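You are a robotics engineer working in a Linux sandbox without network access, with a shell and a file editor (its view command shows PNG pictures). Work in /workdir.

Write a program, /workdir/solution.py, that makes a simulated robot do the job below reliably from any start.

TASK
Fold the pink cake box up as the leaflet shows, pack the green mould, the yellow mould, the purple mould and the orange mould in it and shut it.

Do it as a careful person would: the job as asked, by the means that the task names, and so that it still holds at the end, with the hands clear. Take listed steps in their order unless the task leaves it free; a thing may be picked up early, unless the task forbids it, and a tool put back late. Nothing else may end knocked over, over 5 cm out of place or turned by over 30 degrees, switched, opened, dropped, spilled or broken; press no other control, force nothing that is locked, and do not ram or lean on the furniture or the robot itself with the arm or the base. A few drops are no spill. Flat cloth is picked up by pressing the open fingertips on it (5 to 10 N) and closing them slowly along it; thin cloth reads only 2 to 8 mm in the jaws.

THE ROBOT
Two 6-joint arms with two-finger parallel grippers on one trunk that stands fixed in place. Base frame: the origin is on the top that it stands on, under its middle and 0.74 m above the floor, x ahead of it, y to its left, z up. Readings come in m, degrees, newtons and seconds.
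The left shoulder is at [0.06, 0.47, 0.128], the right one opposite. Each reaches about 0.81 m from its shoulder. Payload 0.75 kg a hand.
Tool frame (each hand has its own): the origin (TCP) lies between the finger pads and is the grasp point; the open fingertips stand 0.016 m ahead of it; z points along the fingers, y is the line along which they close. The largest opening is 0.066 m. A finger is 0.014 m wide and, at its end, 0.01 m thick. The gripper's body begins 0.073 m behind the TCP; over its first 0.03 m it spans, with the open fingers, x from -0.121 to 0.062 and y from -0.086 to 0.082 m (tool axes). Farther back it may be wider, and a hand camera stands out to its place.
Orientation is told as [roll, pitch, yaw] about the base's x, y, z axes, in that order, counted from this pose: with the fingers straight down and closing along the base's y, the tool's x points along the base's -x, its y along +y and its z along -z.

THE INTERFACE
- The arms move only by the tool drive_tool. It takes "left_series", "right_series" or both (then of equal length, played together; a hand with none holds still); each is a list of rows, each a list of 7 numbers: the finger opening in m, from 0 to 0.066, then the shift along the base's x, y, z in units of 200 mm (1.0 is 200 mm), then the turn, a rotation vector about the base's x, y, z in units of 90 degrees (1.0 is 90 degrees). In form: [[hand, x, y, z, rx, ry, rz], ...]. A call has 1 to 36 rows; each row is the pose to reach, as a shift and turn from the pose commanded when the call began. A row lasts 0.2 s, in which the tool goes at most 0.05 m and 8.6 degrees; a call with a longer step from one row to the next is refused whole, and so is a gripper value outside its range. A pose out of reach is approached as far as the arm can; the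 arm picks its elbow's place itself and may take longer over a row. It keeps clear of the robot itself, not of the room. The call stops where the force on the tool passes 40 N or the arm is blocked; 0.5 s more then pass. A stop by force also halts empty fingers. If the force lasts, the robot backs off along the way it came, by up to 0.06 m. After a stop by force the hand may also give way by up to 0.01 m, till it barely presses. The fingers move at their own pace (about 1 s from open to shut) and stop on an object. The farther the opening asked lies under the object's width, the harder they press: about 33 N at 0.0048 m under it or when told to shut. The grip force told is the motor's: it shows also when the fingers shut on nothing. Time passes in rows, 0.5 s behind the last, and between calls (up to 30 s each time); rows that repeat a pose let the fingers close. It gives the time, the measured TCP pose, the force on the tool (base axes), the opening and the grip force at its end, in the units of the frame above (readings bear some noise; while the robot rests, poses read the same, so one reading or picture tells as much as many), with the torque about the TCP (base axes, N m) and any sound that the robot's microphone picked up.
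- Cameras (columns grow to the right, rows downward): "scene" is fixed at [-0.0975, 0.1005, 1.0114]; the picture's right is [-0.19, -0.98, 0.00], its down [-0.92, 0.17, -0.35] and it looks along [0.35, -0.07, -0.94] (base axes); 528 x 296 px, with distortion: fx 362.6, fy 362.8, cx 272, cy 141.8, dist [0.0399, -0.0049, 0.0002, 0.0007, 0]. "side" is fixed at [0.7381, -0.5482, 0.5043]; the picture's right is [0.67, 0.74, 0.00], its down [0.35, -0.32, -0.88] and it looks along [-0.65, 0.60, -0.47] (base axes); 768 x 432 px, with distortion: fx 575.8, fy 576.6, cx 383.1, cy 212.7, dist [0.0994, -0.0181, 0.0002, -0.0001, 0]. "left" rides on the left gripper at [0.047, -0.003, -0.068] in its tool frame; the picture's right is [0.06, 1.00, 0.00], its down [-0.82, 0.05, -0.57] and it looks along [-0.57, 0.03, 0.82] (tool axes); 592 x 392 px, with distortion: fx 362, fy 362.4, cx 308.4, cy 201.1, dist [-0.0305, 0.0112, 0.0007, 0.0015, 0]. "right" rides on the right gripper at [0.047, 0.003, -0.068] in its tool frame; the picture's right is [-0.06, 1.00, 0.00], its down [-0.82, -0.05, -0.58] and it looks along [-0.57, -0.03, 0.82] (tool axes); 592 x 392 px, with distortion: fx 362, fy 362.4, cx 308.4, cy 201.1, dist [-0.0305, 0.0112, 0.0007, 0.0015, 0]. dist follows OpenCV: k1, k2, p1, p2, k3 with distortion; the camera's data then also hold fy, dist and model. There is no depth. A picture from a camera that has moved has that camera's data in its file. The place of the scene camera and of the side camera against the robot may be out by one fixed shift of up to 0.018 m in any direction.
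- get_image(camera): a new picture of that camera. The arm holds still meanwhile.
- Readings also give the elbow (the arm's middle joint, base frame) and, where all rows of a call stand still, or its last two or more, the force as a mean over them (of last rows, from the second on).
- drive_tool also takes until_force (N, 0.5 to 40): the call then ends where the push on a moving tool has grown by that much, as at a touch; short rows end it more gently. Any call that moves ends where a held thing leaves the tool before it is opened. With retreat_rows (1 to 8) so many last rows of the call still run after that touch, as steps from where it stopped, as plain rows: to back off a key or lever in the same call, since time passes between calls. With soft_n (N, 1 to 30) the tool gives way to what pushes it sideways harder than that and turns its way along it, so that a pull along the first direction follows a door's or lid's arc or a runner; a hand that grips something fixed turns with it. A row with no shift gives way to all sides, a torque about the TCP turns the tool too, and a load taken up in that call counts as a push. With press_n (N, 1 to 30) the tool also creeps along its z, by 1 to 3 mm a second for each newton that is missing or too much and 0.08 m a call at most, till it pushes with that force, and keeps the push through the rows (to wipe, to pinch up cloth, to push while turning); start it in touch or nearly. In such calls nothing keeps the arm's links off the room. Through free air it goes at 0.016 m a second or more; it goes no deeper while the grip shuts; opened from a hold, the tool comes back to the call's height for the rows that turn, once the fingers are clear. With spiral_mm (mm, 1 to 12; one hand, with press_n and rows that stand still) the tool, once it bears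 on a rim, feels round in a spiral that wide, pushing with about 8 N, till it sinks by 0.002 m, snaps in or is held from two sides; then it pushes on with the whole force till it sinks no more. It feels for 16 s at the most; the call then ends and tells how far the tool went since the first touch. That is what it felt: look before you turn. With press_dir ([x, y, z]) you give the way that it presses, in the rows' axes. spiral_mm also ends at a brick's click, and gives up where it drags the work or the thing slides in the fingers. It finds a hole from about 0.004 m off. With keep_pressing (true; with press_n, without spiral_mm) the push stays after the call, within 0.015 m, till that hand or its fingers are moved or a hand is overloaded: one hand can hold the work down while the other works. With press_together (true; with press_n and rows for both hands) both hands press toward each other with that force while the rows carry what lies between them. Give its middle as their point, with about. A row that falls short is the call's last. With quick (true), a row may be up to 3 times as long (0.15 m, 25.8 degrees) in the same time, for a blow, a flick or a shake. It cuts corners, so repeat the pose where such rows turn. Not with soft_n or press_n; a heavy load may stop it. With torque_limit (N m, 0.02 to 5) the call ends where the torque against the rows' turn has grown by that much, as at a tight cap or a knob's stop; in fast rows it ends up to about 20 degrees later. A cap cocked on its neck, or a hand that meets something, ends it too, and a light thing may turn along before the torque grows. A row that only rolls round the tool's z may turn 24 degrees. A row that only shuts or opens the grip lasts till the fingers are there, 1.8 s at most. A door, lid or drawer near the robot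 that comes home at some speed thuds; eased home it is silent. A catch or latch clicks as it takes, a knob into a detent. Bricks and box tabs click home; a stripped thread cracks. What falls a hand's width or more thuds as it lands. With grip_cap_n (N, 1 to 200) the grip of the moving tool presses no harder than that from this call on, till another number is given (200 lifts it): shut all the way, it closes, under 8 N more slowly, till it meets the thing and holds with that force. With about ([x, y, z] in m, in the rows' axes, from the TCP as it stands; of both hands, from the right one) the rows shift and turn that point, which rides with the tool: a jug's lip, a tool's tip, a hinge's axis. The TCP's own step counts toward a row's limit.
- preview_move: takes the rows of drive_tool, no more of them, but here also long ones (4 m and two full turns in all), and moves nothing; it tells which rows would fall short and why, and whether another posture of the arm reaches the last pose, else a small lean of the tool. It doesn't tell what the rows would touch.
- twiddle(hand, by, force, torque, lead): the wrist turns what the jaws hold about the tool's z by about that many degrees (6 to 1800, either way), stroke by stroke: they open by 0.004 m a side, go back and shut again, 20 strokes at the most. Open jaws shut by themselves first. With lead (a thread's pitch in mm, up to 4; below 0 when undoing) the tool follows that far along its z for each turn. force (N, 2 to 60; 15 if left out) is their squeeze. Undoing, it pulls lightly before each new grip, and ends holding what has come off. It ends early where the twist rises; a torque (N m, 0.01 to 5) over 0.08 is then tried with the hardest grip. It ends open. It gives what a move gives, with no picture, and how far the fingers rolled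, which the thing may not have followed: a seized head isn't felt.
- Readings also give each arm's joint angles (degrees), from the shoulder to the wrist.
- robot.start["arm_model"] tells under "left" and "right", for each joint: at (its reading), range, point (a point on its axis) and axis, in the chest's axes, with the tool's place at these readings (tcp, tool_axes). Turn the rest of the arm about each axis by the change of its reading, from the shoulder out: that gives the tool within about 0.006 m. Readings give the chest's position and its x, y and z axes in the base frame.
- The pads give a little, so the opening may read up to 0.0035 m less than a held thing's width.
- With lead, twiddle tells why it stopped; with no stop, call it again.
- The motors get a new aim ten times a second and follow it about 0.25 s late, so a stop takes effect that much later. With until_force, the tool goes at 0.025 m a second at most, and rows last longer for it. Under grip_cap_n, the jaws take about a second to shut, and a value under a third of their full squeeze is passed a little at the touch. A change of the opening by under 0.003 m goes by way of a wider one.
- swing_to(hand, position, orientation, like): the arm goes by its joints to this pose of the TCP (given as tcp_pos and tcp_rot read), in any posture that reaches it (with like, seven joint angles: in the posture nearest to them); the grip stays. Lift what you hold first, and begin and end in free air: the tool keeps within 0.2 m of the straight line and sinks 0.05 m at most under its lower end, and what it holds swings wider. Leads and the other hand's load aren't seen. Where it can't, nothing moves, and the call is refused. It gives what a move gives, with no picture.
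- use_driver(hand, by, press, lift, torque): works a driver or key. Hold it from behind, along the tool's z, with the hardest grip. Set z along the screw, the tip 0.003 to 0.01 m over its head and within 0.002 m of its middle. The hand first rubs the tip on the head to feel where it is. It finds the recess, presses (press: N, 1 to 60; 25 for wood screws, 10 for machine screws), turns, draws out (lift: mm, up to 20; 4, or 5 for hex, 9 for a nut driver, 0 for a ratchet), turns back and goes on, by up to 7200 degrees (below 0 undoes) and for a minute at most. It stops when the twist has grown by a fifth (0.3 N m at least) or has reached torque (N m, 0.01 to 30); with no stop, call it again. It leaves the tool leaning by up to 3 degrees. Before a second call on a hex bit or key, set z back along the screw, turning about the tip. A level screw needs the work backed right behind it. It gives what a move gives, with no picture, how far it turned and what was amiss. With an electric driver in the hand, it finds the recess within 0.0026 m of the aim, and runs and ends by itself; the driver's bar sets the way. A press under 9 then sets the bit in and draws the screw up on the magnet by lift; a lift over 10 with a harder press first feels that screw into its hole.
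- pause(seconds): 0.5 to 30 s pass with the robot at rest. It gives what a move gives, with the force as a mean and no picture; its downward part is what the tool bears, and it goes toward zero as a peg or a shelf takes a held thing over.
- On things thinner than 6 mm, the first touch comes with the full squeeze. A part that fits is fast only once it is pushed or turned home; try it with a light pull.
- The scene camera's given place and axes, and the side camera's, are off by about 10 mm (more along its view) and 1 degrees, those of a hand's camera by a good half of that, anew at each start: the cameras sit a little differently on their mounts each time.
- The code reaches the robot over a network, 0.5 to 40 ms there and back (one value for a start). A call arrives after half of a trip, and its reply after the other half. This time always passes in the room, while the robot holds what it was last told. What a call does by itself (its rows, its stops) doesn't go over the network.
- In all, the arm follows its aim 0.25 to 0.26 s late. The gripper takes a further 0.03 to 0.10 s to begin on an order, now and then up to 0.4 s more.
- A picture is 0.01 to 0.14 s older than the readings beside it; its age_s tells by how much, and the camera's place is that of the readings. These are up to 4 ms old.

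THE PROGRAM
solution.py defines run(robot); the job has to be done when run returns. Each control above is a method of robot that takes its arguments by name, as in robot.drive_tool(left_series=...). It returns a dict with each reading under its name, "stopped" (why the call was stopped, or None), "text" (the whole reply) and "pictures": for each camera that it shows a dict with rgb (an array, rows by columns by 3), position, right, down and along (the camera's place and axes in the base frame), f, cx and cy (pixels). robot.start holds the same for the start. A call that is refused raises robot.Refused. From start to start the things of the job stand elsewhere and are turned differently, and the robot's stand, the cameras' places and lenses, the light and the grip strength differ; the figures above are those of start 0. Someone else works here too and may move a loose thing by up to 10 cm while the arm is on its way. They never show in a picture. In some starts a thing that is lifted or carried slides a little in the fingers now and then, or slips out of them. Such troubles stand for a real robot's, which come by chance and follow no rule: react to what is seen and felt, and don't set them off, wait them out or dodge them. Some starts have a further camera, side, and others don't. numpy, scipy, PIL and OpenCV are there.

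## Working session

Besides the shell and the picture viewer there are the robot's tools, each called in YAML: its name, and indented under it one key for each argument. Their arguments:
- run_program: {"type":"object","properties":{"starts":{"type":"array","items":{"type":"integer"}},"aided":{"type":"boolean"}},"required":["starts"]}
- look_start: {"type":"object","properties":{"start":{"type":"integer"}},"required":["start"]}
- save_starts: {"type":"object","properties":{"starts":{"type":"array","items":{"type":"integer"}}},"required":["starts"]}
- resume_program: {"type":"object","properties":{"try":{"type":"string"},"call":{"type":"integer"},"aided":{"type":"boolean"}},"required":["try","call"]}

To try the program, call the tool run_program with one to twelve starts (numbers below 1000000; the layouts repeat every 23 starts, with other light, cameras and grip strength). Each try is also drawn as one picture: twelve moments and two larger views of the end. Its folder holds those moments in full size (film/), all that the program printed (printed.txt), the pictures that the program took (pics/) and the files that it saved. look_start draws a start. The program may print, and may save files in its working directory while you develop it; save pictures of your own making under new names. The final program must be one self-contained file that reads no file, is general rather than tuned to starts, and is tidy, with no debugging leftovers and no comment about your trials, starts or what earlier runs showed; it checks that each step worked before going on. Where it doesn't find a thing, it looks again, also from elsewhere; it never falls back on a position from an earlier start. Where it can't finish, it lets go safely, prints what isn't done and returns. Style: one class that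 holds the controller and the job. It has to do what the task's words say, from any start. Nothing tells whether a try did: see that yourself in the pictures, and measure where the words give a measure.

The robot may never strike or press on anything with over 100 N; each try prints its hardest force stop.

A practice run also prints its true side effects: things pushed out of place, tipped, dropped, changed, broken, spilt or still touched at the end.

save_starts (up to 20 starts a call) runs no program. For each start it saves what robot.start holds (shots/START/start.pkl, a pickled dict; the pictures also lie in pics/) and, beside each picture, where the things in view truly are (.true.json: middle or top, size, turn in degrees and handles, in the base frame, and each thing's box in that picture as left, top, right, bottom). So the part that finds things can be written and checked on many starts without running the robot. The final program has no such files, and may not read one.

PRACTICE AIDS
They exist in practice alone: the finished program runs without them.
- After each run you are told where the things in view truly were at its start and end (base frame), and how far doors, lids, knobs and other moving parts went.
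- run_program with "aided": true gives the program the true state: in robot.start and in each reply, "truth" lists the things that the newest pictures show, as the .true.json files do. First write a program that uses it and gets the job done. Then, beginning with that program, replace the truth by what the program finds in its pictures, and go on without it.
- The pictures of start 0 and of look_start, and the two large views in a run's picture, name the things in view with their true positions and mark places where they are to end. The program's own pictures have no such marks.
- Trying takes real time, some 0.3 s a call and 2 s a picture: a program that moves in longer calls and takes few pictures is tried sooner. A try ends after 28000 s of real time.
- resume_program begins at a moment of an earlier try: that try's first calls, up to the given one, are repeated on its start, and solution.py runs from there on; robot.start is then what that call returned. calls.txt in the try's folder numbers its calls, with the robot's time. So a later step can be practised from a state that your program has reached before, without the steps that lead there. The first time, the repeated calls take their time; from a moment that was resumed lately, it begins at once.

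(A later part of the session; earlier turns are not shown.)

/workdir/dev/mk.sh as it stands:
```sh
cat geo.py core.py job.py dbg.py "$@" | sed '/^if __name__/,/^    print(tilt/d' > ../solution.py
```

```bash
cd /workdir/src; ls -la; wc -l *.py; cat mk.sh; cat a_head.py
```

```text
total 344
drwxr-xr-x 2 agent agent  4096 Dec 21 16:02 .
drwxr-xr-x 9 agent agent  4096 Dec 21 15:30 ..
-rw-r--r-- 1 agent agent  9015 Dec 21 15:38 a_head.py
-rw-r--r-- 1 agent agent 15529 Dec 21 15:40 b_arm.py
-rw-r--r-- 1 agent agent 16355 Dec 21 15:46 c_see.py
-rw-r--r-- 1 agent agent 62642 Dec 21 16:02 cal.pkl
-rw-r--r-- 1 agent agent 30473 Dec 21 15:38 d_job.py
-rw-r--r-- 1 agent agent  6500 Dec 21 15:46 dbg.py
-rw-r--r-- 1 agent agent  4623 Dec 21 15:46 dry.py
-rw-r--r-- 1 agent agent 77872 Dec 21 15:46 dsol.py
-rw-r--r-- 1 agent agent    30 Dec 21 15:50 log.txt
-rw-r--r-- 1 agent agent   254 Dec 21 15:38 mk.sh
-rw-r--r-- 1 agent agent  1198 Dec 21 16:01 off.py
-rw-r--r-- 1 agent agent 71372 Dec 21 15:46 sol.py
-rw-r--r-- 1 agent agent  1375 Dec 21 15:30 t1.py
-rw-r--r-- 1 agent agent  1240 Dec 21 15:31 t2.py
-rw-r--r-- 1 agent agent   760 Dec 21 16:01 t3.py
-rw-r--r-- 1 agent agent  2486 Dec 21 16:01 t4.py
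   228 a_head.py
   307 b_arm.py
   305 c_see.py
   625 d_job.py
   104 dbg.py
    63 dry.py
  1569 dsol.py
    17 off.py
  1465 sol.py
    19 t1.py
    13 t2.py
    13 t3.py
    26 t4.py
  4754 total
cd /workdir/src; cat a_head.py b_arm.py c_see.py d_job.py > sol.py
if [ "$1" = final ]; then cp sol.py ../solution.py; else cat sol.py dbg.py > dsol.py; cp dsol.py ../solution.py; printf '\n\n%b\n' "${1:-def run(robot): go(robot)}" >> ../solution.py; fi
"""Fold a cake box from its flat blank, pack four moulds in it and shut it.

Lengths are in mm, angles in degrees and forces in N. The box frame has its origin under the middle
of the base, x toward the front wall and z up; '+' and '-' name the sides toward +y and -y.
"""
import re
from collections import defaultdict, namedtuple
from functools import partial
from itertools import product
from types import SimpleNamespace

import cv2
import numpy as np
from scipy.ndimage import map_coordinates
from scipy.spatial.transform import Rotation

X, Y, Z = np.eye(3)
LEFT, RIGHT = 'left', 'right'
SIDE = {LEFT: 1, RIGHT: -1}
HAND = {1: LEFT, -1: RIGHT}
OTHER = {LEFT: RIGHT, RIGHT: LEFT}
SIGN = {1: '+', -1: '-'}
DOWN = np.diag([-1., 1., -1.])
TIP = 16                    # from the TCP to the fingertips
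OPEN = 66
JOINTS = [0, 1, 3, 4, 5, 6]
STIFFNESS = np.radians([110, 265, 227, 40, 40, 15])         # N m per degree
FRICTION = np.array([.28, .35, .35, .2, .22, .3])           # degrees by which a joint trails
HUES = {'green': 135, 'yellow': 50, 'purple': 272, 'orange': 22}
POSE = ('x', 'y', 'yaw')

# A way point of the fingertips: place, tool axes, opening and the force to exert.
Way = namedtuple('Way', 'tip axes gap push', defaults=(0, np.zeros(3)))
Panel = namedtuple('Panel', 'parent hinge out outline')


def sin(a):
    return np.sin(np.radians(a))


def cos(a):
    return np.cos(np.radians(a))


def norm(v):
    return np.linalg.norm(v, axis=-1)


def unit(v):
    return v / (norm(v)[..., None] + 1e-12)


def spin(vector):
    return cv2.Rodrigues(np.radians(vector, dtype=float))[0]


def turn(axis, angle):
    return spin(np.multiply(axis, angle))


def between(a, b):
    """The rotation vector that takes the axes a to the axes b."""
    return np.degrees(Rotation.from_matrix(b @ a.T).as_rotvec())


def frame(z, y):
    z = unit(np.asarray(z, float))
    y = unit(y - z * np.dot(y, z))
    return np.c_[np.cross(y, z), y, z]


def tilt(azimuth, lean, roll=0):
    """Tool axes with the fingers down and the hand leaning toward an azimuth."""
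    return turn(Z, azimuth + 180) @ turn(Y, -lean) @ DOWN @ turn(Z, roll)


def span(start, end, step):
    return np.linspace(start, end, 2 + int(abs(end - start) / step))[1:]


def line(a, b, count):
    return np.linspace(np.asarray(a, float), b, count)


def moved(way, shift):
    return Way(way.tip + shift, way.axes, way.gap)


def backed(way, distance):
    return moved(way, -distance * way.axes[:, 2])


def pressing(way, force):
    return way._replace(push=-force * Z)


def swung(way, pivot, axis, angle):
    """Way points that carry a grip round an axis."""
    turns = [turn(axis, a) for a in span(0, angle, 10)]
    return [Way(pivot + t @ (way.tip - pivot), t @ way.axes) for t in turns]


def radial(r, angle):
    """Out, up and pitch of jaws that lie along a wall at this angle, r from its crease."""
    return r * cos(angle), 1.5 + r * sin(angle), angle - 90


def rectangle(x0, x1, y0, y1):
    return [(x0, y0), (x1, y0), (x1, y1), (x0, y1)]


def blank():
    """The panels of the flat blank, parents first. All are convex and 3 mm thick."""
    tuck = [(-215, 93), (-247, 93), (-256, 90.5), (-262.5, 84), (-265, 75)]
    ear = np.array([(57.7, 105), (108.3, 105), (107, 130), (93, 154), (61.5, 154), (57.7, 150.5)])
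    wing = [(-113, 97), (-113.7, 104), (-117, 112), (-123, 119.5), (-136, 130), (-157, 143),
            (-191, 143), (-209, 97)]
    inner = [(-51.5, 171.1), (51.5, 171.1), (49, 226.5), (-49, 226.5)]
    rows = [('base', None, 0 * X, X, rectangle(-54.1, 54.1, -108.2, 108.2)),
            ('front', 'base', 54.1 * X, X, rectangle(54.1, 110.5, -105, 105)),
            ('back', 'base', -54.1 * X, -X, rectangle(-110.5, -54.1, -105, 105)),
            ('lid', 'back', -110.5 * X, -X, rectangle(-215, -110.5, -97, 97)),
            ('tuck', 'lid', -215 * X, -X, tuck + [(x, -y) for x, y in tuck[::-1]])]
    for k, s in SIGN.items():
        rows += [(name + s, parent, k * y * Y, k * Y, np.multiply(outline, (1, k)))
                 for name, parent, y, outline in (
                     ('front ear', 'front', 105, ear),
                     ('back ear', 'back', 105, ear * (-1, 1)),
                     ('wing', 'lid', 97, wing),
                     ('outer', 'base', 108.2, rectangle(-55.6, 55.6, 108.2, 164.3)),
                     ('top', 'outer' + s, 164.3, rectangle(-51.5, 51.5, 164.3, 171.1)),
                     ('inner', 'top' + s, 171.1, inner))]
    return {name: Panel(parent, hinge + 1.5 * Z, out, np.c_[outline, np.zeros(len(outline))])
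            for name, parent, hinge, out, outline in rows}


def slab(name):
    """A panel's bounding planes (normals, offsets, which are pink) and points along its edges."""
    corners = PANELS[name].outline
    creases = [p for n, p in PANELS.items() if p.parent and name in (n, p.parent)]
    planes, marks = [(Z, 3, True), (-Z, 0, True)], []
    for a, b in zip(corners, np.roll(corners, -1, 0)):
        out = unit(np.cross(b - a, Z))
        out *= np.sign(out @ (a - corners.mean(0)))
        folds = any(abs(((a + b) / 2 - p.hinge) @ p.out) < .5 for p in creases)
        planes.append((out, out @ a + folds, folds))
        for u, z in product(np.arange(2.5, norm(b - a) - 2, 5), (0, 3)):
            p = a + u * unit(b - a) + folds * out + z * Z
            notch, tab = p[0] > 100 and abs(p[1]) < 12, abs(p[1]) > 220 and 16 < abs(p[0]) < 41
            if not (notch or tab):
                marks.append((p, p + unit(b - a)))
    normals, offsets, pink = map(np.array, zip(*planes))
    return SimpleNamespace(normals=normals, offsets=offsets, pink=pink,
                           marks=np.reshape(marks, (-1, 2, 3)))


def side_wall(k):
    return [name + SIGN[k] for name in ('outer', 'top', 'inner')]


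def hand_blocks(gap):
    """Blocks that enclose the gripper, about its fingertips: six of the body, then the fingers."""
    blocks = [(-36, 36, -45, 45, -122, -89), (-22, 22, -86, 86, -122, -89),
              (36, 62, -13, 13, -102, -74), (-121, -70, -23, 23, -150, -92),
              (-70, -20, -15, 15, -160, -135), (-30, 30, -33, 33, -245, -122)]
    for near, far, x, y in ((0, 14, 8, 10), (14, 28, 13, 10.5), (28, 44, 19, 15), (44, 62, 26, 21),
                            (62, 89, 30, 25)):
        blocks += [(-x, x, gap / 2, gap / 2 + y, -far, -near),
                   (-x, x, -gap / 2 - y, -gap / 2, -far, -near)]
    return np.reshape(blocks, (-1, 3, 2)).astype(float)


def hand_surface():
    """Points on the shut gripper, each with the number of its block."""
    return np.array([(*p, i) for i, block in enumerate(hand_blocks(0))
                     for p in product(*[np.linspace(a, b, 2 + int((b - a) / 18)) for a, b in block])
                     if (np.array(p)[:, None] == block).any()])


def hand_points(tip, axes, gap, skip=0):
    """Points on the gripper, without the first `skip` blocks of each finger."""
    block = SURFACE[:, 3]
    points = SURFACE[:, :3] + np.outer((block >= 6) * (.5 - block % 2), gap * Y)
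    return tip + points[(block < 6) | (block >= 6 + 2 * skip)] @ axes.T


def to_hand(points, tip, axes, gap):
    local, blocks = ((points - tip) @ axes)[:, None], hand_blocks(gap)
    beyond = np.maximum(blocks[..., 0] - local, local - blocks[..., 1])
    return (norm(np.maximum(beyond, 0)) + np.minimum(beyond.max(2), 0)).min()


def to_segment(points, a, b):
    share = np.clip((points - a) @ (b - a) / ((b - a) @ (b - a)), 0, 1)
    return norm(points - a - np.outer(share, b - a)).min()


def to_panel(points, name, axes, origin):
    beyond = (points - origin) @ (axes @ SLABS[name].normals.T) - SLABS[name].offsets
    return np.hypot(beyond[:, :2].max(1).clip(0), beyond[:, 2:].max(1).clip(0)).min()


def meets_pink(eye, rays, placed):
    """For each ray from the eye, whether the first card that it meets is a pink face."""
    depth, pink = np.full(len(rays), np.inf), np.zeros(len(rays), bool)
    for name, (axes, origin) in placed.items():
        normals = SLABS[name].normals @ axes.T
        slope = rays @ normals.T + 1e-12
        reach = (SLABS[name].offsets - normals @ (eye - origin)) / slope
        entries = np.where(slope < 0, reach, 0)
        entry = entries.max(1)
        hit = (entry < np.where(slope > 0, reach, np.inf).min(1)) & (entry < depth) & (entry > 0)
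        depth[hit], pink[hit] = entry[hit], SLABS[name].pink[entries[hit].argmax(1)]
    return pink


PANELS = blank()
FOLDS = list(PANELS)[1:]
SLABS = {name: slab(name) for name in PANELS}
MARKS = np.concatenate([s.marks for s in SLABS.values()])
OWNERS = np.concatenate([np.full(len(s.marks), i) for i, s in enumerate(SLABS.values())])
SURFACE = hand_surface()
SHUT_FINGERS = np.array([(x * np.interp(d, [10, 28, 44, 62], [7, 13, 19, 26]),
                          y * np.interp(d, [26, 44, 62], [10, 15, 21]), -d)
                         for d, x, y in product(range(0, 63, 2), (-1, 0, 1), (-1, 0, 1)) if x or y])
POLE = np.array([[0, 0, 0], [0, 0, 50], [-30, 0, 500]], float)
```

```bash
cd /workdir/src; cat b_arm.py
```

```text
class Packer:
    """The controller of both arms, what is known of the scene, and the job."""

    def __init__(self, robot):
        self.robot = robot
        self.reading = start = robot.start
        model = start['arm_model']
        self.shoulder = {h: 1000 * np.add(model[h]['point'][1], start['chest position'])
                         for h in SIDE}
        self.limits = {h: np.array(model[h]['range'])[JOINTS].T for h in SIDE}
        # Estimates: the box's pose, its panels' angles and the errors of arms and cameras.
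        self.est = defaultdict(float, x=np.nan)
        self.edge = np.inf
        self.moulds = {}
        self.seen = {}
        self.holder = self.grip = None
        self.packing = False
        self.load = {h: np.zeros((0, 3)) for h in SIDE}
        self.clicks = 0
        self.pictures = 0
        self.latched = set()
        self.gap = {h: self.opening(h) for h in SIDE}
        self.push = {h: np.zeros(3) for h in SIDE}
        self.trend = {h: np.zeros(6) for h in SIDE}
        self.joints = {h: self.read_joints(h) for h in SIDE}
        self.command = {h: None for h in SIDE}
        self.mount = {}
        for h in SIDE:
            tip, axes = self.tool(h, self.joints[h])
            view = self.develop(h, start['pictures'][h])
            self.mount[h] = (view.place - tip) @ axes, axes.T @ view.axes

    # ---- Arms

    def chain(self, hand, q):
        """Fingertips and tool axes, with a point and the direction of each joint's axis."""
        k, shoulder = SIDE[hand], self.shoulder[hand]
        upper = turn(Z, -k * q[0]) @ turn(Y, q[1])
        fore = upper @ turn(Y, q[2])
        twisted = fore @ turn(Z, -k * q[3])
        axes = twisted @ turn(Y, q[4]) @ turn(Z, -k * q[5])
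        elbow = shoulder + upper @ (60, 0, 300)
        wrist = elbow + 300 * fore[:, 2]
        return (wrist + (200 + TIP) * axes[:, 2], axes,
                np.array([shoulder, shoulder, elbow, wrist, wrist, wrist]),
                np.array([-k * Z, upper[:, 1], upper[:, 1], -k * fore[:, 2], twisted[:, 1],
                          -k * axes[:, 2]]))

    def tool(self, hand, q):
        return self.chain(hand, q)[:2]

    def solve(self, hand, way, near=None):
        """Joint angles for a way point, elbow up, with the wrist in the posture nearest to `near`."""
        k, upper, crank = SIDE[hand], np.hypot(300, 60), np.arctan2(60, 300)
        x, y, z = way.tip - (200 + TIP) * way.axes[:, 2] - self.shoulder[hand]
        far = np.clip(norm([x, y, z]), 10, upper + 299.99)
        swing = np.arctan2(y, x)
        lift = np.arctan2(np.hypot(x, y), z) - np.arccos((60 ** 2 + far ** 2) / (2 * upper * far))
        bend = np.arccos((far ** 2 - upper ** 2 - 300 ** 2) / (600 * upper))
        m = (turn(Z, np.degrees(swing)) @ turn(Y, np.degrees(lift + bend))).T @ way.axes
        twist, roll = np.arctan2(m[1, 2], m[0, 2]), np.arctan2(m[2, 1], -m[2, 0])
        pitch = np.arccos(np.clip(m[2, 2], -1, 1))
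        both = np.degrees([[-k * swing, lift - crank, bend + crank, flip - k * twist, j * pitch,
                            flip - k * roll] for j, flip in ((1, 0), (-1, np.pi))])
        if near is None:
            return (both[0] + 180) % 360 - 180
        both = (both - near + 180) % 360 - 180
        return near + both[np.abs(both).sum(1).argmin()]

    def margin(self, hand, q):
        """How far the joints are from their limits and from singular postures."""
        q = q - self.vector(hand + ' joints')
        low, high = self.limits[hand]
        return min((q - low).min(), (high - q).min(), abs(q[4]) - 6, .7 * (q[2] - 23))

    def weight(self, hand, q):
        """The torque of the arm's own weight on shoulder and elbow, in N m."""
        tip, axes, (_, shoulder, elbow, wrist, _, _), lines = self.chain(hand, q)
        masses = np.array([.79, .32, .41, .115, .6])
        places = np.array([shoulder + .74 * (elbow - shoulder), elbow + .53 * (wrist - elbow),
                           elbow + .83 * (wrist - elbow), wrist + 47 * axes[:, 2],
                           tip + axes @ (-28, 0, -111)])
        ahead = np.cross(lines[1], Z) * 9.81e-3
        return np.array([0, masses @ (places - shoulder) @ ahead,
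                         masses[1:] @ (places[1:] - elbow) @ ahead, 0, 0, 0])

    def vector(self, owner):
        return np.array([self.est[owner, i] for i in range(6)])

    def joint_error(self, hand, weight):
        """True joint angles less those that the motors read."""
        return self.vector(hand + ' joints') + self.vector(hand + ' flex') * (weight - [0, 6, 3, 0, 0, 0])

    def read_joints(self, hand):
        axes = Rotation.from_euler('xyz', self.reading[hand + '_tcp_rot'], degrees=True).as_matrix() @ DOWN
        tip = np.multiply(self.reading[hand + '_tcp_pos'], 1000) + TIP * axes[:, 2]
        return self.solve(hand, Way(tip, axes), np.array(self.reading[hand + '_joint angles'])[JOINTS])

    def true_joints(self, hand):
        q = self.read_joints(hand)
        return q + self.joint_error(hand, self.weight(hand, q))

    def opening(self, hand):
        return 1000 * self.reading[hand + '_finger_gap']

    def aim(self, hand):
        return Way(*self.tool(hand, self.joints[hand]), self.gap[hand], self.push[hand])

    def motor(self, hand, q, trend, push):
        """The joints to command so that the soft arm truly stands at q and exerts a force."""
        tip, _, points, lines = self.chain(hand, q)
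        weight = self.weight(hand, q)
        return (q - self.joint_error(hand, weight) - .16 * weight
                + (FRICTION + .052 * abs(weight)) * trend
                + np.cross(lines, tip - points) @ push / 1000 / STIFFNESS)

    def tcp(self, hand, q):
        tip, axes = self.tool(hand, q)
        return tip - TIP * axes[:, 2], axes

    # ---- Motion

    def call(self, control, **arguments):
        self.reading = getattr(self.robot, control)(**arguments)
        self.clicks += self.reading['text'].count('click')
        return self.reading['stopped']

    def wait(self, seconds):
        self.call('pause', seconds=seconds)

    def anchor(self, hand):
        """Rows are relative to the last command, so set that to a known pose."""
        q = self.motor(hand, self.joints[hand], self.trend[hand], self.push[hand])
        place, axes = self.command[hand] = self.tcp(hand, q)
        angles = Rotation.from_matrix(axes @ DOWN).as_euler('xyz', degrees=True)
        for _ in range(3):
            if not self.call('swing_to', hand=hand, position=(place / 1000).tolist(),
                             orientation=angles.tolist(), like=np.insert(q, 2, 0).tolist()):
                break

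    def play(self, tracks, **options):
        """Drive the hands along tracks of equal length, made of joints, opening and force."""
        rows = {h: [] for h in tracks}
        for h, track in tracks.items():
            if self.command[h] is None:
                self.anchor(h)
            last, trend = self.joints[h], self.trend[h]
            for q, gap, push in track:
                last, trend = q, np.clip(trend + (q - last) / .1, -1, 1)
                rows[h].append((self.tcp(h, self.motor(h, q, trend, push)), gap, q, trend, push))
        done, total = 0, len(track)
        while done < total:
            series = {h + '_series': [[float(np.clip(gap, 0, OPEN)) / 1000,
                                       *((place - self.command[h][0]) / 200).tolist(),
                                       *(between(self.command[h][1], axes) / 90).tolist()]
                                      for (place, axes), gap, *_ in rows[h][done:done + 36]]
                      for h in rows}
            stop = self.call('drive_tool', **series, **options)
            row = re.search(r'row (\d+)', stop or '')
            done = min(total, done + (max(1, int(row[1])) if row else 36))
            blocked = stop and 'left the tool' not in stop
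            for h in rows:
                self.command[h], self.gap[h], self.joints[h], self.trend[h], self.push[h] = rows[h][done - 1]
                if blocked:
                    self.joints[h], self.trend[h], self.push[h] = self.true_joints(h), np.zeros(6), 0 * Z
            if stop or 'out of reach' in self.reading['text']:
                for h in sorted(SIDE, key=lambda h: h not in rows):
                    self.anchor(h)
            if blocked:
                raise RuntimeError(stop)

    def track(self, hand, ways, speed):
        last, q, track = self.aim(hand), self.joints[hand], []
        for way in ways:
            rotation = between(last.axes, way.axes)
            count = max(1, int(np.ceil(max(norm(way.tip - last.tip) / (.2 * speed), norm(rotation) / 7,
                                           abs(way.gap - last.gap) / 12, norm(way.push - last.push) / 5))))
            for u in np.arange(1, count + 1) / count:
                q = self.solve(hand, Way(last.tip + u * (way.tip - last.tip), spin(u * rotation) @ last.axes), q)
                track.append((q, last.gap + u * (way.gap - last.gap), last.push + u * (way.push - last.push)))
            last = way
        return track

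    def move(self, hand, *ways, speed=80, rest=0):
        """Go straight from way point to way point; `speed` is in mm/s and `rest` in rows."""
        track = self.track(hand, ways, speed)
        self.play({hand: track + track[-1:] * rest})

    def move_both(self, ways, speed):
        tracks = {h: [] for h in SIDE}
        saved = dict(self.joints), dict(self.gap), dict(self.push)
        for pair in zip(ways[LEFT], ways[RIGHT]):
            parts = {h: self.track(h, [way], speed) for h, way in zip(SIDE, pair)}
            count = max(map(len, parts.values()))
            for h, (*_, end) in parts.items():
                begin = self.joints[h], self.gap[h], self.push[h]
                tracks[h] += zip(*[line(a, b, count + 1)[1:] for a, b in zip(begin, end)])
                self.joints[h], self.gap[h], self.push[h] = end
        self.joints, self.gap, self.push = saved
        self.play(tracks)

    def withdraw(self, hand, distance, gap):
        way = self.aim(hand)._replace(gap=gap)
        self.move(hand, way)
        self.move(hand, backed(way, distance), speed=150)

    def lift(self, hand, height):
        way = self.aim(hand)
        self.move(hand, moved(way, 0), moved(way, height * Z), speed=60)

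    # ---- Planning

    def clearance(self, hand, q, gap, skip=0, touch=(), alone=False):
        """The arm's distance from the nearest obstacle that it is not meant to touch."""
        tip, axes, joints, _ = self.chain(hand, q)
        points = np.r_[hand_points(tip, axes, gap, skip), tip + self.load[hand] @ axes.T]
        forearm, (x, _, z) = line(joints[2], joints[3], 12), points.T
        leaflet = min(self.edge, 380) - 430
        gaps = [np.hypot((x - self.edge).clip(0), z.clip(0)).min(),
                np.maximum((x - leaflet) * sin(55) + z * cos(55), z - 260).min(),
                to_segment(points, *POLE[::2]) - 20, to_segment(points, *POLE[:2]) - 40,
                to_segment(forearm, *POLE[::2]) - 50,
                to_segment(points, joints[0] - 120 * Z, joints[0] - 50 * Z) - 93]
        if np.isfinite(self.est['x']):
            for name, place in self.placed().items():
                gaps.append(to_panel(forearm, name, *place) - 30)
                if name not in touch:
                    gaps.append(to_panel(points, name, *place))
        gaps += [np.hypot((norm(points[:, :2] - foot[:2]) - 22).clip(0), (z - foot[2] - 21).clip(0)).min()
                 for colour, foot in self.moulds.items() if colour not in touch]
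        if not alone:
            other = OTHER[hand]
            tip, axes, joints, _ = self.chain(other, self.joints[other])
            gaps += [to_hand(points, tip, axes, self.gap[other]), to_segment(points, *joints[2:4]) - 35,
                     to_hand(forearm, tip, axes, self.gap[other]) - 35]
        return min(gaps)

    def rate(self, hand, ways, margin=12, room=12, skip=2, **options):
        """The worst share of the wanted joint margin and clearance along some way points."""
        q, worst = None, np.inf
        for way in ways:
            q = self.solve(hand, way, q)
            worst = min(worst, self.margin(hand, q) / margin,
                        self.clearance(hand, q, way.gap, skip, **options) / room)
        return worst

    def choose(self, hand, plan, choices, part=slice(None), **options):
        """The way points of the first choice that is roomy enough, or else of the best one."""
        best = -np.inf, None
        for choice in choices:
            ways = plan(*choice)
            best = max(best, (self.rate(hand, ways[part], **options), ways), key=lambda b: b[0])
            if best[0] >= 1:
                break
        return best[1]

    def routes(self, hand, start, goal):
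        """Corners, in joint angles, of ever wider routes between two postures."""
        low, high = self.limits[hand] + self.vector(hand + ' joints')

        def raised(q, height):
            tip, axes = self.tool(hand, q)
            q = self.solve(hand, Way(np.r_[tip[:2], max(height, tip[2])], axes), q)
            return np.clip(q, np.maximum(low + 3, [-180, -180, 28, -180, -180, -180]), high - 3)

        for z in (0, 60, 100, 150, 200, 260, 320):
            yield start, raised(start, z), raised(goal, z), goal
        for x, y, z in ((360, 300, 150), (360, 300, 280), (200, 300, 280), (300, 200, 330)):
            via = self.solve(hand, Way(np.array([x, y * SIDE[hand], z]), DOWN))
            for first, last in product((0, 100, z), repeat=2):
                yield start, raised(start, first), via, raised(goal, last), goal

    def travel(self, hand, way, rest=0):
        """Go to a way point through free air, by the first route that keeps clear of everything."""
        start, goal = self.joints[hand], self.solve(hand, way)
        ends = [(self.tool(hand, q)[0], self.clearance(hand, q, gap) - 2)
                for q, gap in ((start, self.gap[hand]), (goal, way.gap))]

        def slack(q, gap):
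            tip = self.tool(hand, q)[0]
            return self.clearance(hand, q, gap) - min(20, *[room + .15 * norm(tip - p) for p, room in ends])

        best = -np.inf, []
        for corners in self.routes(hand, start, goal):
            track = []
            for leg, (a, b) in enumerate(zip(corners, corners[1:])):
                poses = [self.tool(hand, q) for q in line(a, b, 6)]
                count = int(np.ceil(max(abs(b - a).max() / 15, *[
                    max(norm(p1 - p) / 9, norm(between(r, r1)) / 3.4) for (p, r), (p1, r1) in zip(poses, poses[1:])]) - 1e-3))
                for u in np.linspace(0, 1, count + 2)[1:] if count > 0 else ():
                    opened = np.clip(leg - 1 + u, 0, 1)
                    track.append((a + (b - a) * (u + sin(90 * u) ** 2) / 2,
                                  self.gap[hand] + opened * (way.gap - self.gap[hand]), 0 * Z))
            track, worst, last = track[:-1] + [(goal, way.gap, 0 * Z)], np.inf, start
            for q, gap, _ in track:
                worst, last = min(worst, *[slack(p, gap) for p in line(last, q, 4)[1:]]), q
                if worst <= best[0]:
                    break
            else:
                best = worst, track
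            if best[0] >= 0:
                break
        self.play({hand: best[1] + best[1][-1:] * rest}, quick=True)

    def park(self, hand):
        self.travel(hand, Way(np.array([330, 400 * SIDE[hand], 200]), DOWN, OPEN))
```

```bash
cd /workdir/src; cat c_see.py
```

```text
    # ---- The box's model

    def placed(self, angles=()):
        """Axes and origin that take each panel from the flat blank to the base frame."""
        est, angles = self.est, dict(angles)
        places = {'base': (turn(Z, est['yaw']), np.array([est['x'], est['y'], 0]))}
        for name, panel in PANELS.items():
            if panel.parent:
                fold = turn((panel.out[1], -panel.out[0], 0), angles.get(name, est[name]))
                axes, origin = places[panel.parent]
                places[name] = axes @ fold, origin + axes @ (panel.hinge - fold @ panel.hinge)
        return places

    def on_panel(self, name, x, y, z, angles=()):
        axes, origin = self.placed(angles)[name]
        return origin + axes @ (x, y, z), axes

    def on_box(self, x, y, z):
        return self.on_panel('base', x, y, z)[0]

    def turned(self, axes):
        """Axes or a direction given in the box frame, in the base frame."""
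        return turn(Z, self.est['yaw']) @ axes

    # ---- Vision

    def develop(self, camera, picture):
        """An undistorted picture with its redness and a vote on each pixel: pink, not or unknown."""
        lens = np.array([[picture['f'], 0, picture['cx']], [0, picture['fy'], picture['cy']], [0, 0, 1]])
        rgb = picture['rgb'].astype(np.float32)
        rgb, inside = (cv2.undistort(image, lens, np.asarray(picture['dist'])) for image in (rgb, 0 * rgb[..., 0] + 1))
        red, green, blue = cv2.GaussianBlur(rgb, (0, 0), .6).transpose(2, 0, 1)
        pinkness = (.65 * red + .35 * blue - green) / ((red + green + blue) / 3 + 20)
        vote = np.where(red > 248, np.clip((pinkness - .01) / .02, 0, 1), np.clip((pinkness - .08) / .04, -1, 1))
        vote[blue < .6 * green] = -1
        self.pictures += 1
        view = SimpleNamespace(
            camera=camera, name=self.pictures, lens=lens, rgb=rgb, redness=red - green, vote=vote,
            place=1000 * np.asarray(picture['position']),
            axes=Rotation.from_matrix(np.c_[picture['right'], picture['down'], picture['along']]).as_matrix())
        hidden = (inside < .99).astype(np.uint8)
        balls = [(p, 22) for p in line(*POLE[::2], 30)] + [(20 * Z, 48)]
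        for h in SIDE:
            tip, axes, joints, _ = self.chain(h, self.true_joints(h))
            if h == camera:
                view.joints = self.read_joints(h)
                view.weight = self.weight(h, view.joints)
                dark = (rgb.max(2) < 75).astype(np.uint8)
                hidden |= cv2.dilate(cv2.morphologyEx(dark, cv2.MORPH_OPEN, np.ones((11, 11))), np.ones((11, 11)))
            else:
                balls += [(p, 14) for p in hand_points(tip, axes, self.opening(h))]
                balls += [(p, 48) for a, b in (joints[1:3], joints[2:4]) for p in line(a, b, 14)]
        centres, radii = map(np.array, zip(*balls))
        place, axes = self.camera(view)
        for pixel, radius, depth in zip(self.project(view, centres), radii, (centres - place) @ axes[:, 2]):
            if depth > 2 * radius:
                cv2.circle(hidden, tuple(map(int, pixel)), int(lens[0, 0] * radius / depth + 1), 1, -1)
        view.hidden = hidden > 0
        view.vote[view.hidden] = 0
        return view

    def photograph(self, camera):
        return self.develop(camera, self.robot.get_image(camera=camera)['pictures'][camera])

    def camera(self, view):
        """Where the camera truly was: its place and axes, with the estimated errors taken out."""
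        place, axes = view.place, view.axes
        if view.camera in SIDE:
            read, true = (self.tool(view.camera, view.joints + error)
                          for error in (0, self.joint_error(view.camera, view.weight)))
            change = true[1] @ read[1].T
            place, axes = true[0] + change @ (place - read[0]), change @ axes
        error = self.vector(view.camera) + self.vector(view.name)
        return place + axes @ error[3:], axes @ spin(error[:3])

    def project(self, view, points):
        place, axes = self.camera(view)
        local = (points - place) @ axes @ view.lens.T
        return local[..., :2] / np.maximum(local[..., 2:], 20)

    def rays(self, view, pixels):
        place, axes = self.camera(view)
        return place, np.c_[pixels, np.ones(len(pixels))] @ np.linalg.inv(view.lens).T @ axes.T

    def outline(self, view, placed):
        """The pixels that the box would cover."""
        corners = [origin + (PANELS[name].outline + 1.5 * Z) @ axes.T for name, (axes, origin) in placed.items()]
        pixels = (16 * self.project(view, np.concatenate(corners))).astype(np.int32)
        mask = np.zeros(view.vote.shape, np.uint8)
        for polygon in np.split(pixels, np.cumsum([len(c) for c in corners])[:-1]):
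            cv2.fillConvexPoly(mask, polygon, 1, shift=4)
        return mask > 0

    def overlap(self, views):
        """The pink area that the box explains less the other area that it covers, in cm²."""
        placed = self.placed()
        return sum(view.vote[self.outline(view, placed)].sum()
                   * (norm(view.place - placed['base'][1]) / view.lens[0, 0] / 10) ** 2 for view in views)

    def search(self, views, spreads, rounds=4):
        """Coarse fit: change one estimate at a time, in ever smaller steps, while the overlap grows."""
        start = {key: self.est[key] for key in spreads}

        def score():
            return self.overlap(views) - sum(((self.est[k] - start[k]) / spreads[k]) ** 2 for k in spreads) / 2

        best = score()
        for size in .5 ** np.arange(rounds):
            for _ in range(6):
                before = best
                for key, way in product(spreads, (size, -size)):
                    self.est[key] += way * spreads[key]
                    value = score()
                    if value > best:
                        best = value
                    else:
                        self.est[key] -= way * spreads[key]
                if best == before:
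                    break
        return best

    def marks(self, chosen):
        """Pairs of points along the panels' edges, in the base frame."""
        axes, origins = map(np.array, zip(*self.placed().values()))
        return origins[OWNERS[chosen], None] + np.einsum('nij,nkj->nki', axes[OWNERS[chosen]], MARKS[chosen])

    def match(self, view, reach):
        """Where the picture shows the edges at which the model's pink ends, within `reach` pixels."""
        placed, chosen = self.placed(), np.arange(len(MARKS))
        pixels, ahead = self.project(view, self.marks(chosen)).transpose(1, 0, 2)
        normals = unit((ahead - pixels) @ [[0, -1], [1, 0]])
        chosen = chosen[((pixels > 0) & (pixels < view.vote.shape[::-1])).all(1)]

        def pink(offset):
            return meets_pink(*self.rays(view, pixels[chosen] + offset * normals[chosen]), placed)

        normals[chosen[pink(.05)]] *= -1
        for offset in (-.05, .05, -2.5, .9):
            chosen = chosen[pink(offset) == (offset < 0)]
        pixels, normals, steps = pixels[chosen], normals[chosen], np.arange(-reach - 1, reach + 1.1, .5)
        across = (pixels[:, None] + normals[:, None] * steps[:, None]).transpose(2, 0, 1)[::-1]
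        redness = map_coordinates(np.where(view.hidden, np.nan, view.redness), across, order=1, cval=np.nan)
        fall, steps = np.nan_to_num(redness[:, :-4] - redness[:, 4:]), steps[2:-2]
        peak = (fall * np.exp(-(steps / reach) ** 2 / 2)).argmax(1).clip(1, len(steps) - 2)
        before, most, after = (fall[np.arange(len(peak)), peak + i] for i in (-1, 0, 1))
        offset = steps[peak] + (before - after) / np.minimum(before - 2 * most + after, -1e-6) / 4
        good = (most > 10) & (np.minimum(before, after) > 0) & (abs(offset - steps[peak]) < 1)
        view.expected = np.isfinite(redness[:, len(steps) // 2 + 2]).sum()
        view.edges = chosen[good], (pixels + offset[:, None] * normals)[good], normals[good]

    def misfit(self, view):
        chosen, found, normals = view.edges
        return ((self.project(view, self.marks(chosen)[:, 0]) - found) * normals).sum(1)

    def adjust(self, views, priors, scale):
        """One robust Gauss-Newton step on the matched edges; `priors` holds means and spreads."""
        keys = list(priors)
        means, spreads = np.array([priors[key] for key in keys], float).T
        normal, slope = np.diag(spreads ** -2), (np.array([self.est[key] for key in keys]) - means) / spreads ** 2
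        for view in views:
            misfit = self.misfit(view)
            jacobian = np.zeros((len(keys), len(misfit)))
            for i, key in enumerate(keys):
                if isinstance(key, str) or key[0] == view.name or view.camera in str(key[0]):
                    self.est[key] += .01
                    jacobian[i] = (self.misfit(view) - misfit) / .01
                    self.est[key] -= .01
            weighted = jacobian / (1 + (misfit / scale) ** 2)
            normal, slope = normal + weighted @ jacobian.T, slope + weighted @ misfit
        for key, step in zip(keys, np.linalg.solve(normal, slope)):
            self.est[key] -= step
        return dict(zip(keys, np.sqrt(np.diag(np.linalg.inv(normal)))))

    def refine(self, views, priors, reaches=(12, 8, 5, 3, 3)):
        """Fine fit on the edges. Gives how unsure each estimate remains."""
        for reach in reaches:
            for view in views:
                self.match(view, reach if view.camera in SIDE else max(2, reach // 2))
            for _ in range(2):
                doubt = self.adjust(views, priors, reach / 4)
        return doubt

    def support(self, view):
        """The share of the edges that the picture should show which lie where the model has them."""
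        return (abs(self.misfit(view)) < 1.5).sum() / max(view.expected, 30)

    def wobble(self, owner, angle, shift):
        """Priors for the six errors of a camera or of a single view."""
        return {(owner, i): (0, spread) for i, spread in enumerate([angle] * 3 + [shift] * 3)}

    def priors(self, spreads):
        return {key: (self.est[key], spread) for key, spread in spreads.items()}

    def viewpoint(self, hand, target, azimuth, lean, distance, roll):
        """The way point from which the hand's camera sees a target between the open fingers."""
        place, axes = self.mount[hand]
        toward = -tilt(azimuth, lean)[:, 2]
        camera = frame(-toward, turn(Z, roll) @ X) @ turn(X, -6)
        axes = camera @ axes.T
        return Way(target + distance * toward - axes @ place, axes, OPEN)

    def view_from(self, hand, way):
        self.travel(hand, way, rest=2)
        return self.photograph(hand)

    def find_blank(self, view):
        """Locate the flat blank anywhere on the table."""
        rows, columns = np.nonzero(view.vote > .5)
        eye, rays = self.rays(view, np.c_[columns, rows])
        points = eye - rays * eye[2] / rays[:, 2:]
        points = points[(points[:, 0] > -60) & (points[:, 0] < 500) & (abs(points[:, 1]) < 450)]
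        if len(points) < 500:
            return False
        results = []
        for yaw in range(-180, 180, 30):
            self.est.update(zip(POSE, (*(np.median(points, 0) + turn(Z, yaw) @ X * 55)[:2], yaw)))
            results.append((self.search([view], dict(x=30, y=30, yaw=12)), [self.est[key] for key in POSE]))
        self.est.update(zip(POSE, max(results)[1]))
        self.refine([view], self.priors(dict(x=10, y=10, yaw=3)) | self.wobble(view.name, 1, 10))
        return self.support(view) > .5

    def survey(self, hand, count=9):
        """Pictures of the flat blank from postures that differ as much as they can."""
        postures, chosen = [], []
        for azimuth, (lean, distance), roll in product(range(0, 360, 45), ((15, 330), (42, 270)), range(0, 360, 45)):
            way = self.viewpoint(hand, self.on_box(-25, 40 * SIDE[hand], 0), azimuth, lean, distance, roll)
            q = self.solve(hand, way)
            if self.margin(hand, q) > 14 and abs(q[3]) < 110 and self.clearance(hand, q, OPEN) > 50:
                postures.append((q * (3, 2, 2, 1.5, 1.5, .8), way))
        last = self.joints[hand] * (3, 2, 2, 1.5, 1.5, .8)
        for _ in range(min(count, len(postures))):
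            chosen.append(max(postures, key=lambda p: min(norm(p[0] - q) for q in [c[0] for c in chosen] or [last])))
        views = []
        while chosen:
            last, way = chosen.pop(np.argmin([abs(q - last).max() for q, _ in chosen]))
            views.append(self.view_from(hand, way))
        self.park(hand)
        return views

    def calibrate(self, scene, views):
        """Fit the errors of the joints and cameras together with the blank's pose."""
        for view in [scene] + views:
            self.search([view], {(view.name, i): spread for i, spread in enumerate((4, 4, 4, 15, 15, 15))}, 5)
            self.refine([view], self.wobble(view.name, 5, 30))
        views = [view for view in views if self.support(view) > .5]
        if min(sum(view.camera == h for view in views) for h in SIDE) < 5:
            return False
        priors = self.priors(dict(x=20, y=20, yaw=3)) | self.wobble('scene', 1, 10) | self.wobble(scene.name, .002, .02)
        for h in SIDE:
            priors |= self.wobble(h, .6, 5) | {(h + ' flex', i): (0, .08) for i in (1, 2)}
            priors |= {(h + ' joints', i): (0, spread) for i, spread in enumerate((2, 1, 1, 2.5, 2, 2))}
        for view in views:
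            priors |= self.wobble(view.name, .2, .7)
        for scale in (3, 3, 2):
            self.adjust([scene] + views, priors, scale)
        self.refine([scene] + views, priors, (3,))
        return True

    def find_edge(self, views):
        """The table's front edge: the x at which the colour changes all along y."""
        xs, ys = self.est['x'] + np.arange(-20, 330), np.arange(-450, 450, 5)
        found = []
        for view in views:
            pixels = self.project(view, np.stack(np.broadcast_arrays(xs[:, None], ys, 0), -1)).astype(np.float32)
            colour = np.where((view.hidden | (view.vote > 0))[..., None], np.nan, view.rgb)
            colour = cv2.remap(colour / (colour.sum(2, keepdims=True) + 30), pixels, None, cv2.INTER_LINEAR,
                               borderValue=(np.nan,) * 3)
            change = colour[6:] - colour[:-6]
            seen = np.isfinite(change[..., 0]).sum(1)
            strength = norm(np.nansum(change, 1)) / (seen + 20)
            x = xs[strength.argmax() + 3]
            if strength.max() > .015:
                found.append((view.place[0] < x, x))
        behind = [x for sees_top, x in found if sees_top]
        return np.median(behind if len(behind) > 2 else [x for _, x in found] or [np.inf])

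    def sight(self, view, colour, near=None):
        """The ray to the middle of a mould's patch, or None if the view has no whole one."""
        hue, saturation, value = cv2.cvtColor(view.rgb / 255, cv2.COLOR_RGB2HSV).transpose(2, 0, 1)
        width = 13 if colour in ('yellow', 'orange') else 25
        mask = ((abs(hue - HUES[colour]) < width) & (saturation > .5) & (value > .12)).astype(np.uint8)
        best = .5, None
        for contour in cv2.findContours(cv2.morphologyEx(mask, cv2.MORPH_CLOSE, np.ones((3, 3))),
                                        cv2.RETR_EXTERNAL, cv2.CHAIN_APPROX_NONE)[0]:
            hull = cv2.moments(cv2.convexHull(contour))
            if hull['m00'] > 30:
                eye, (ray,) = self.rays(view, [[hull['m10'] / hull['m00'], hull['m01'] / hull['m00']]])
                depth = (25 - eye[2]) / ray[2]
                size = np.sqrt(hull['m00'] / np.pi) * depth / view.lens[0, 0] / 21
                if -150 < (eye + depth * ray)[0] < self.edge + 10 and abs(size - 1) < best[0]:
                    best = abs(size - 1), (eye, unit(ray))
        return best[1]

    def note_moulds(self, view):
        """Update the moulds that a view shows; one that seems not to have moved keeps its place."""
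        seen = []
        for colour in HUES:
            sight = self.sight(view, colour)
            if sight:
                foot = sight[0] + sight[1] * (25 - sight[0][2]) / sight[1][2] - 17 * Z
                if norm(foot - self.moulds.get(colour, np.inf)) > 12:
                    self.moulds[colour] = foot
                seen.append(colour)
        return seen
```

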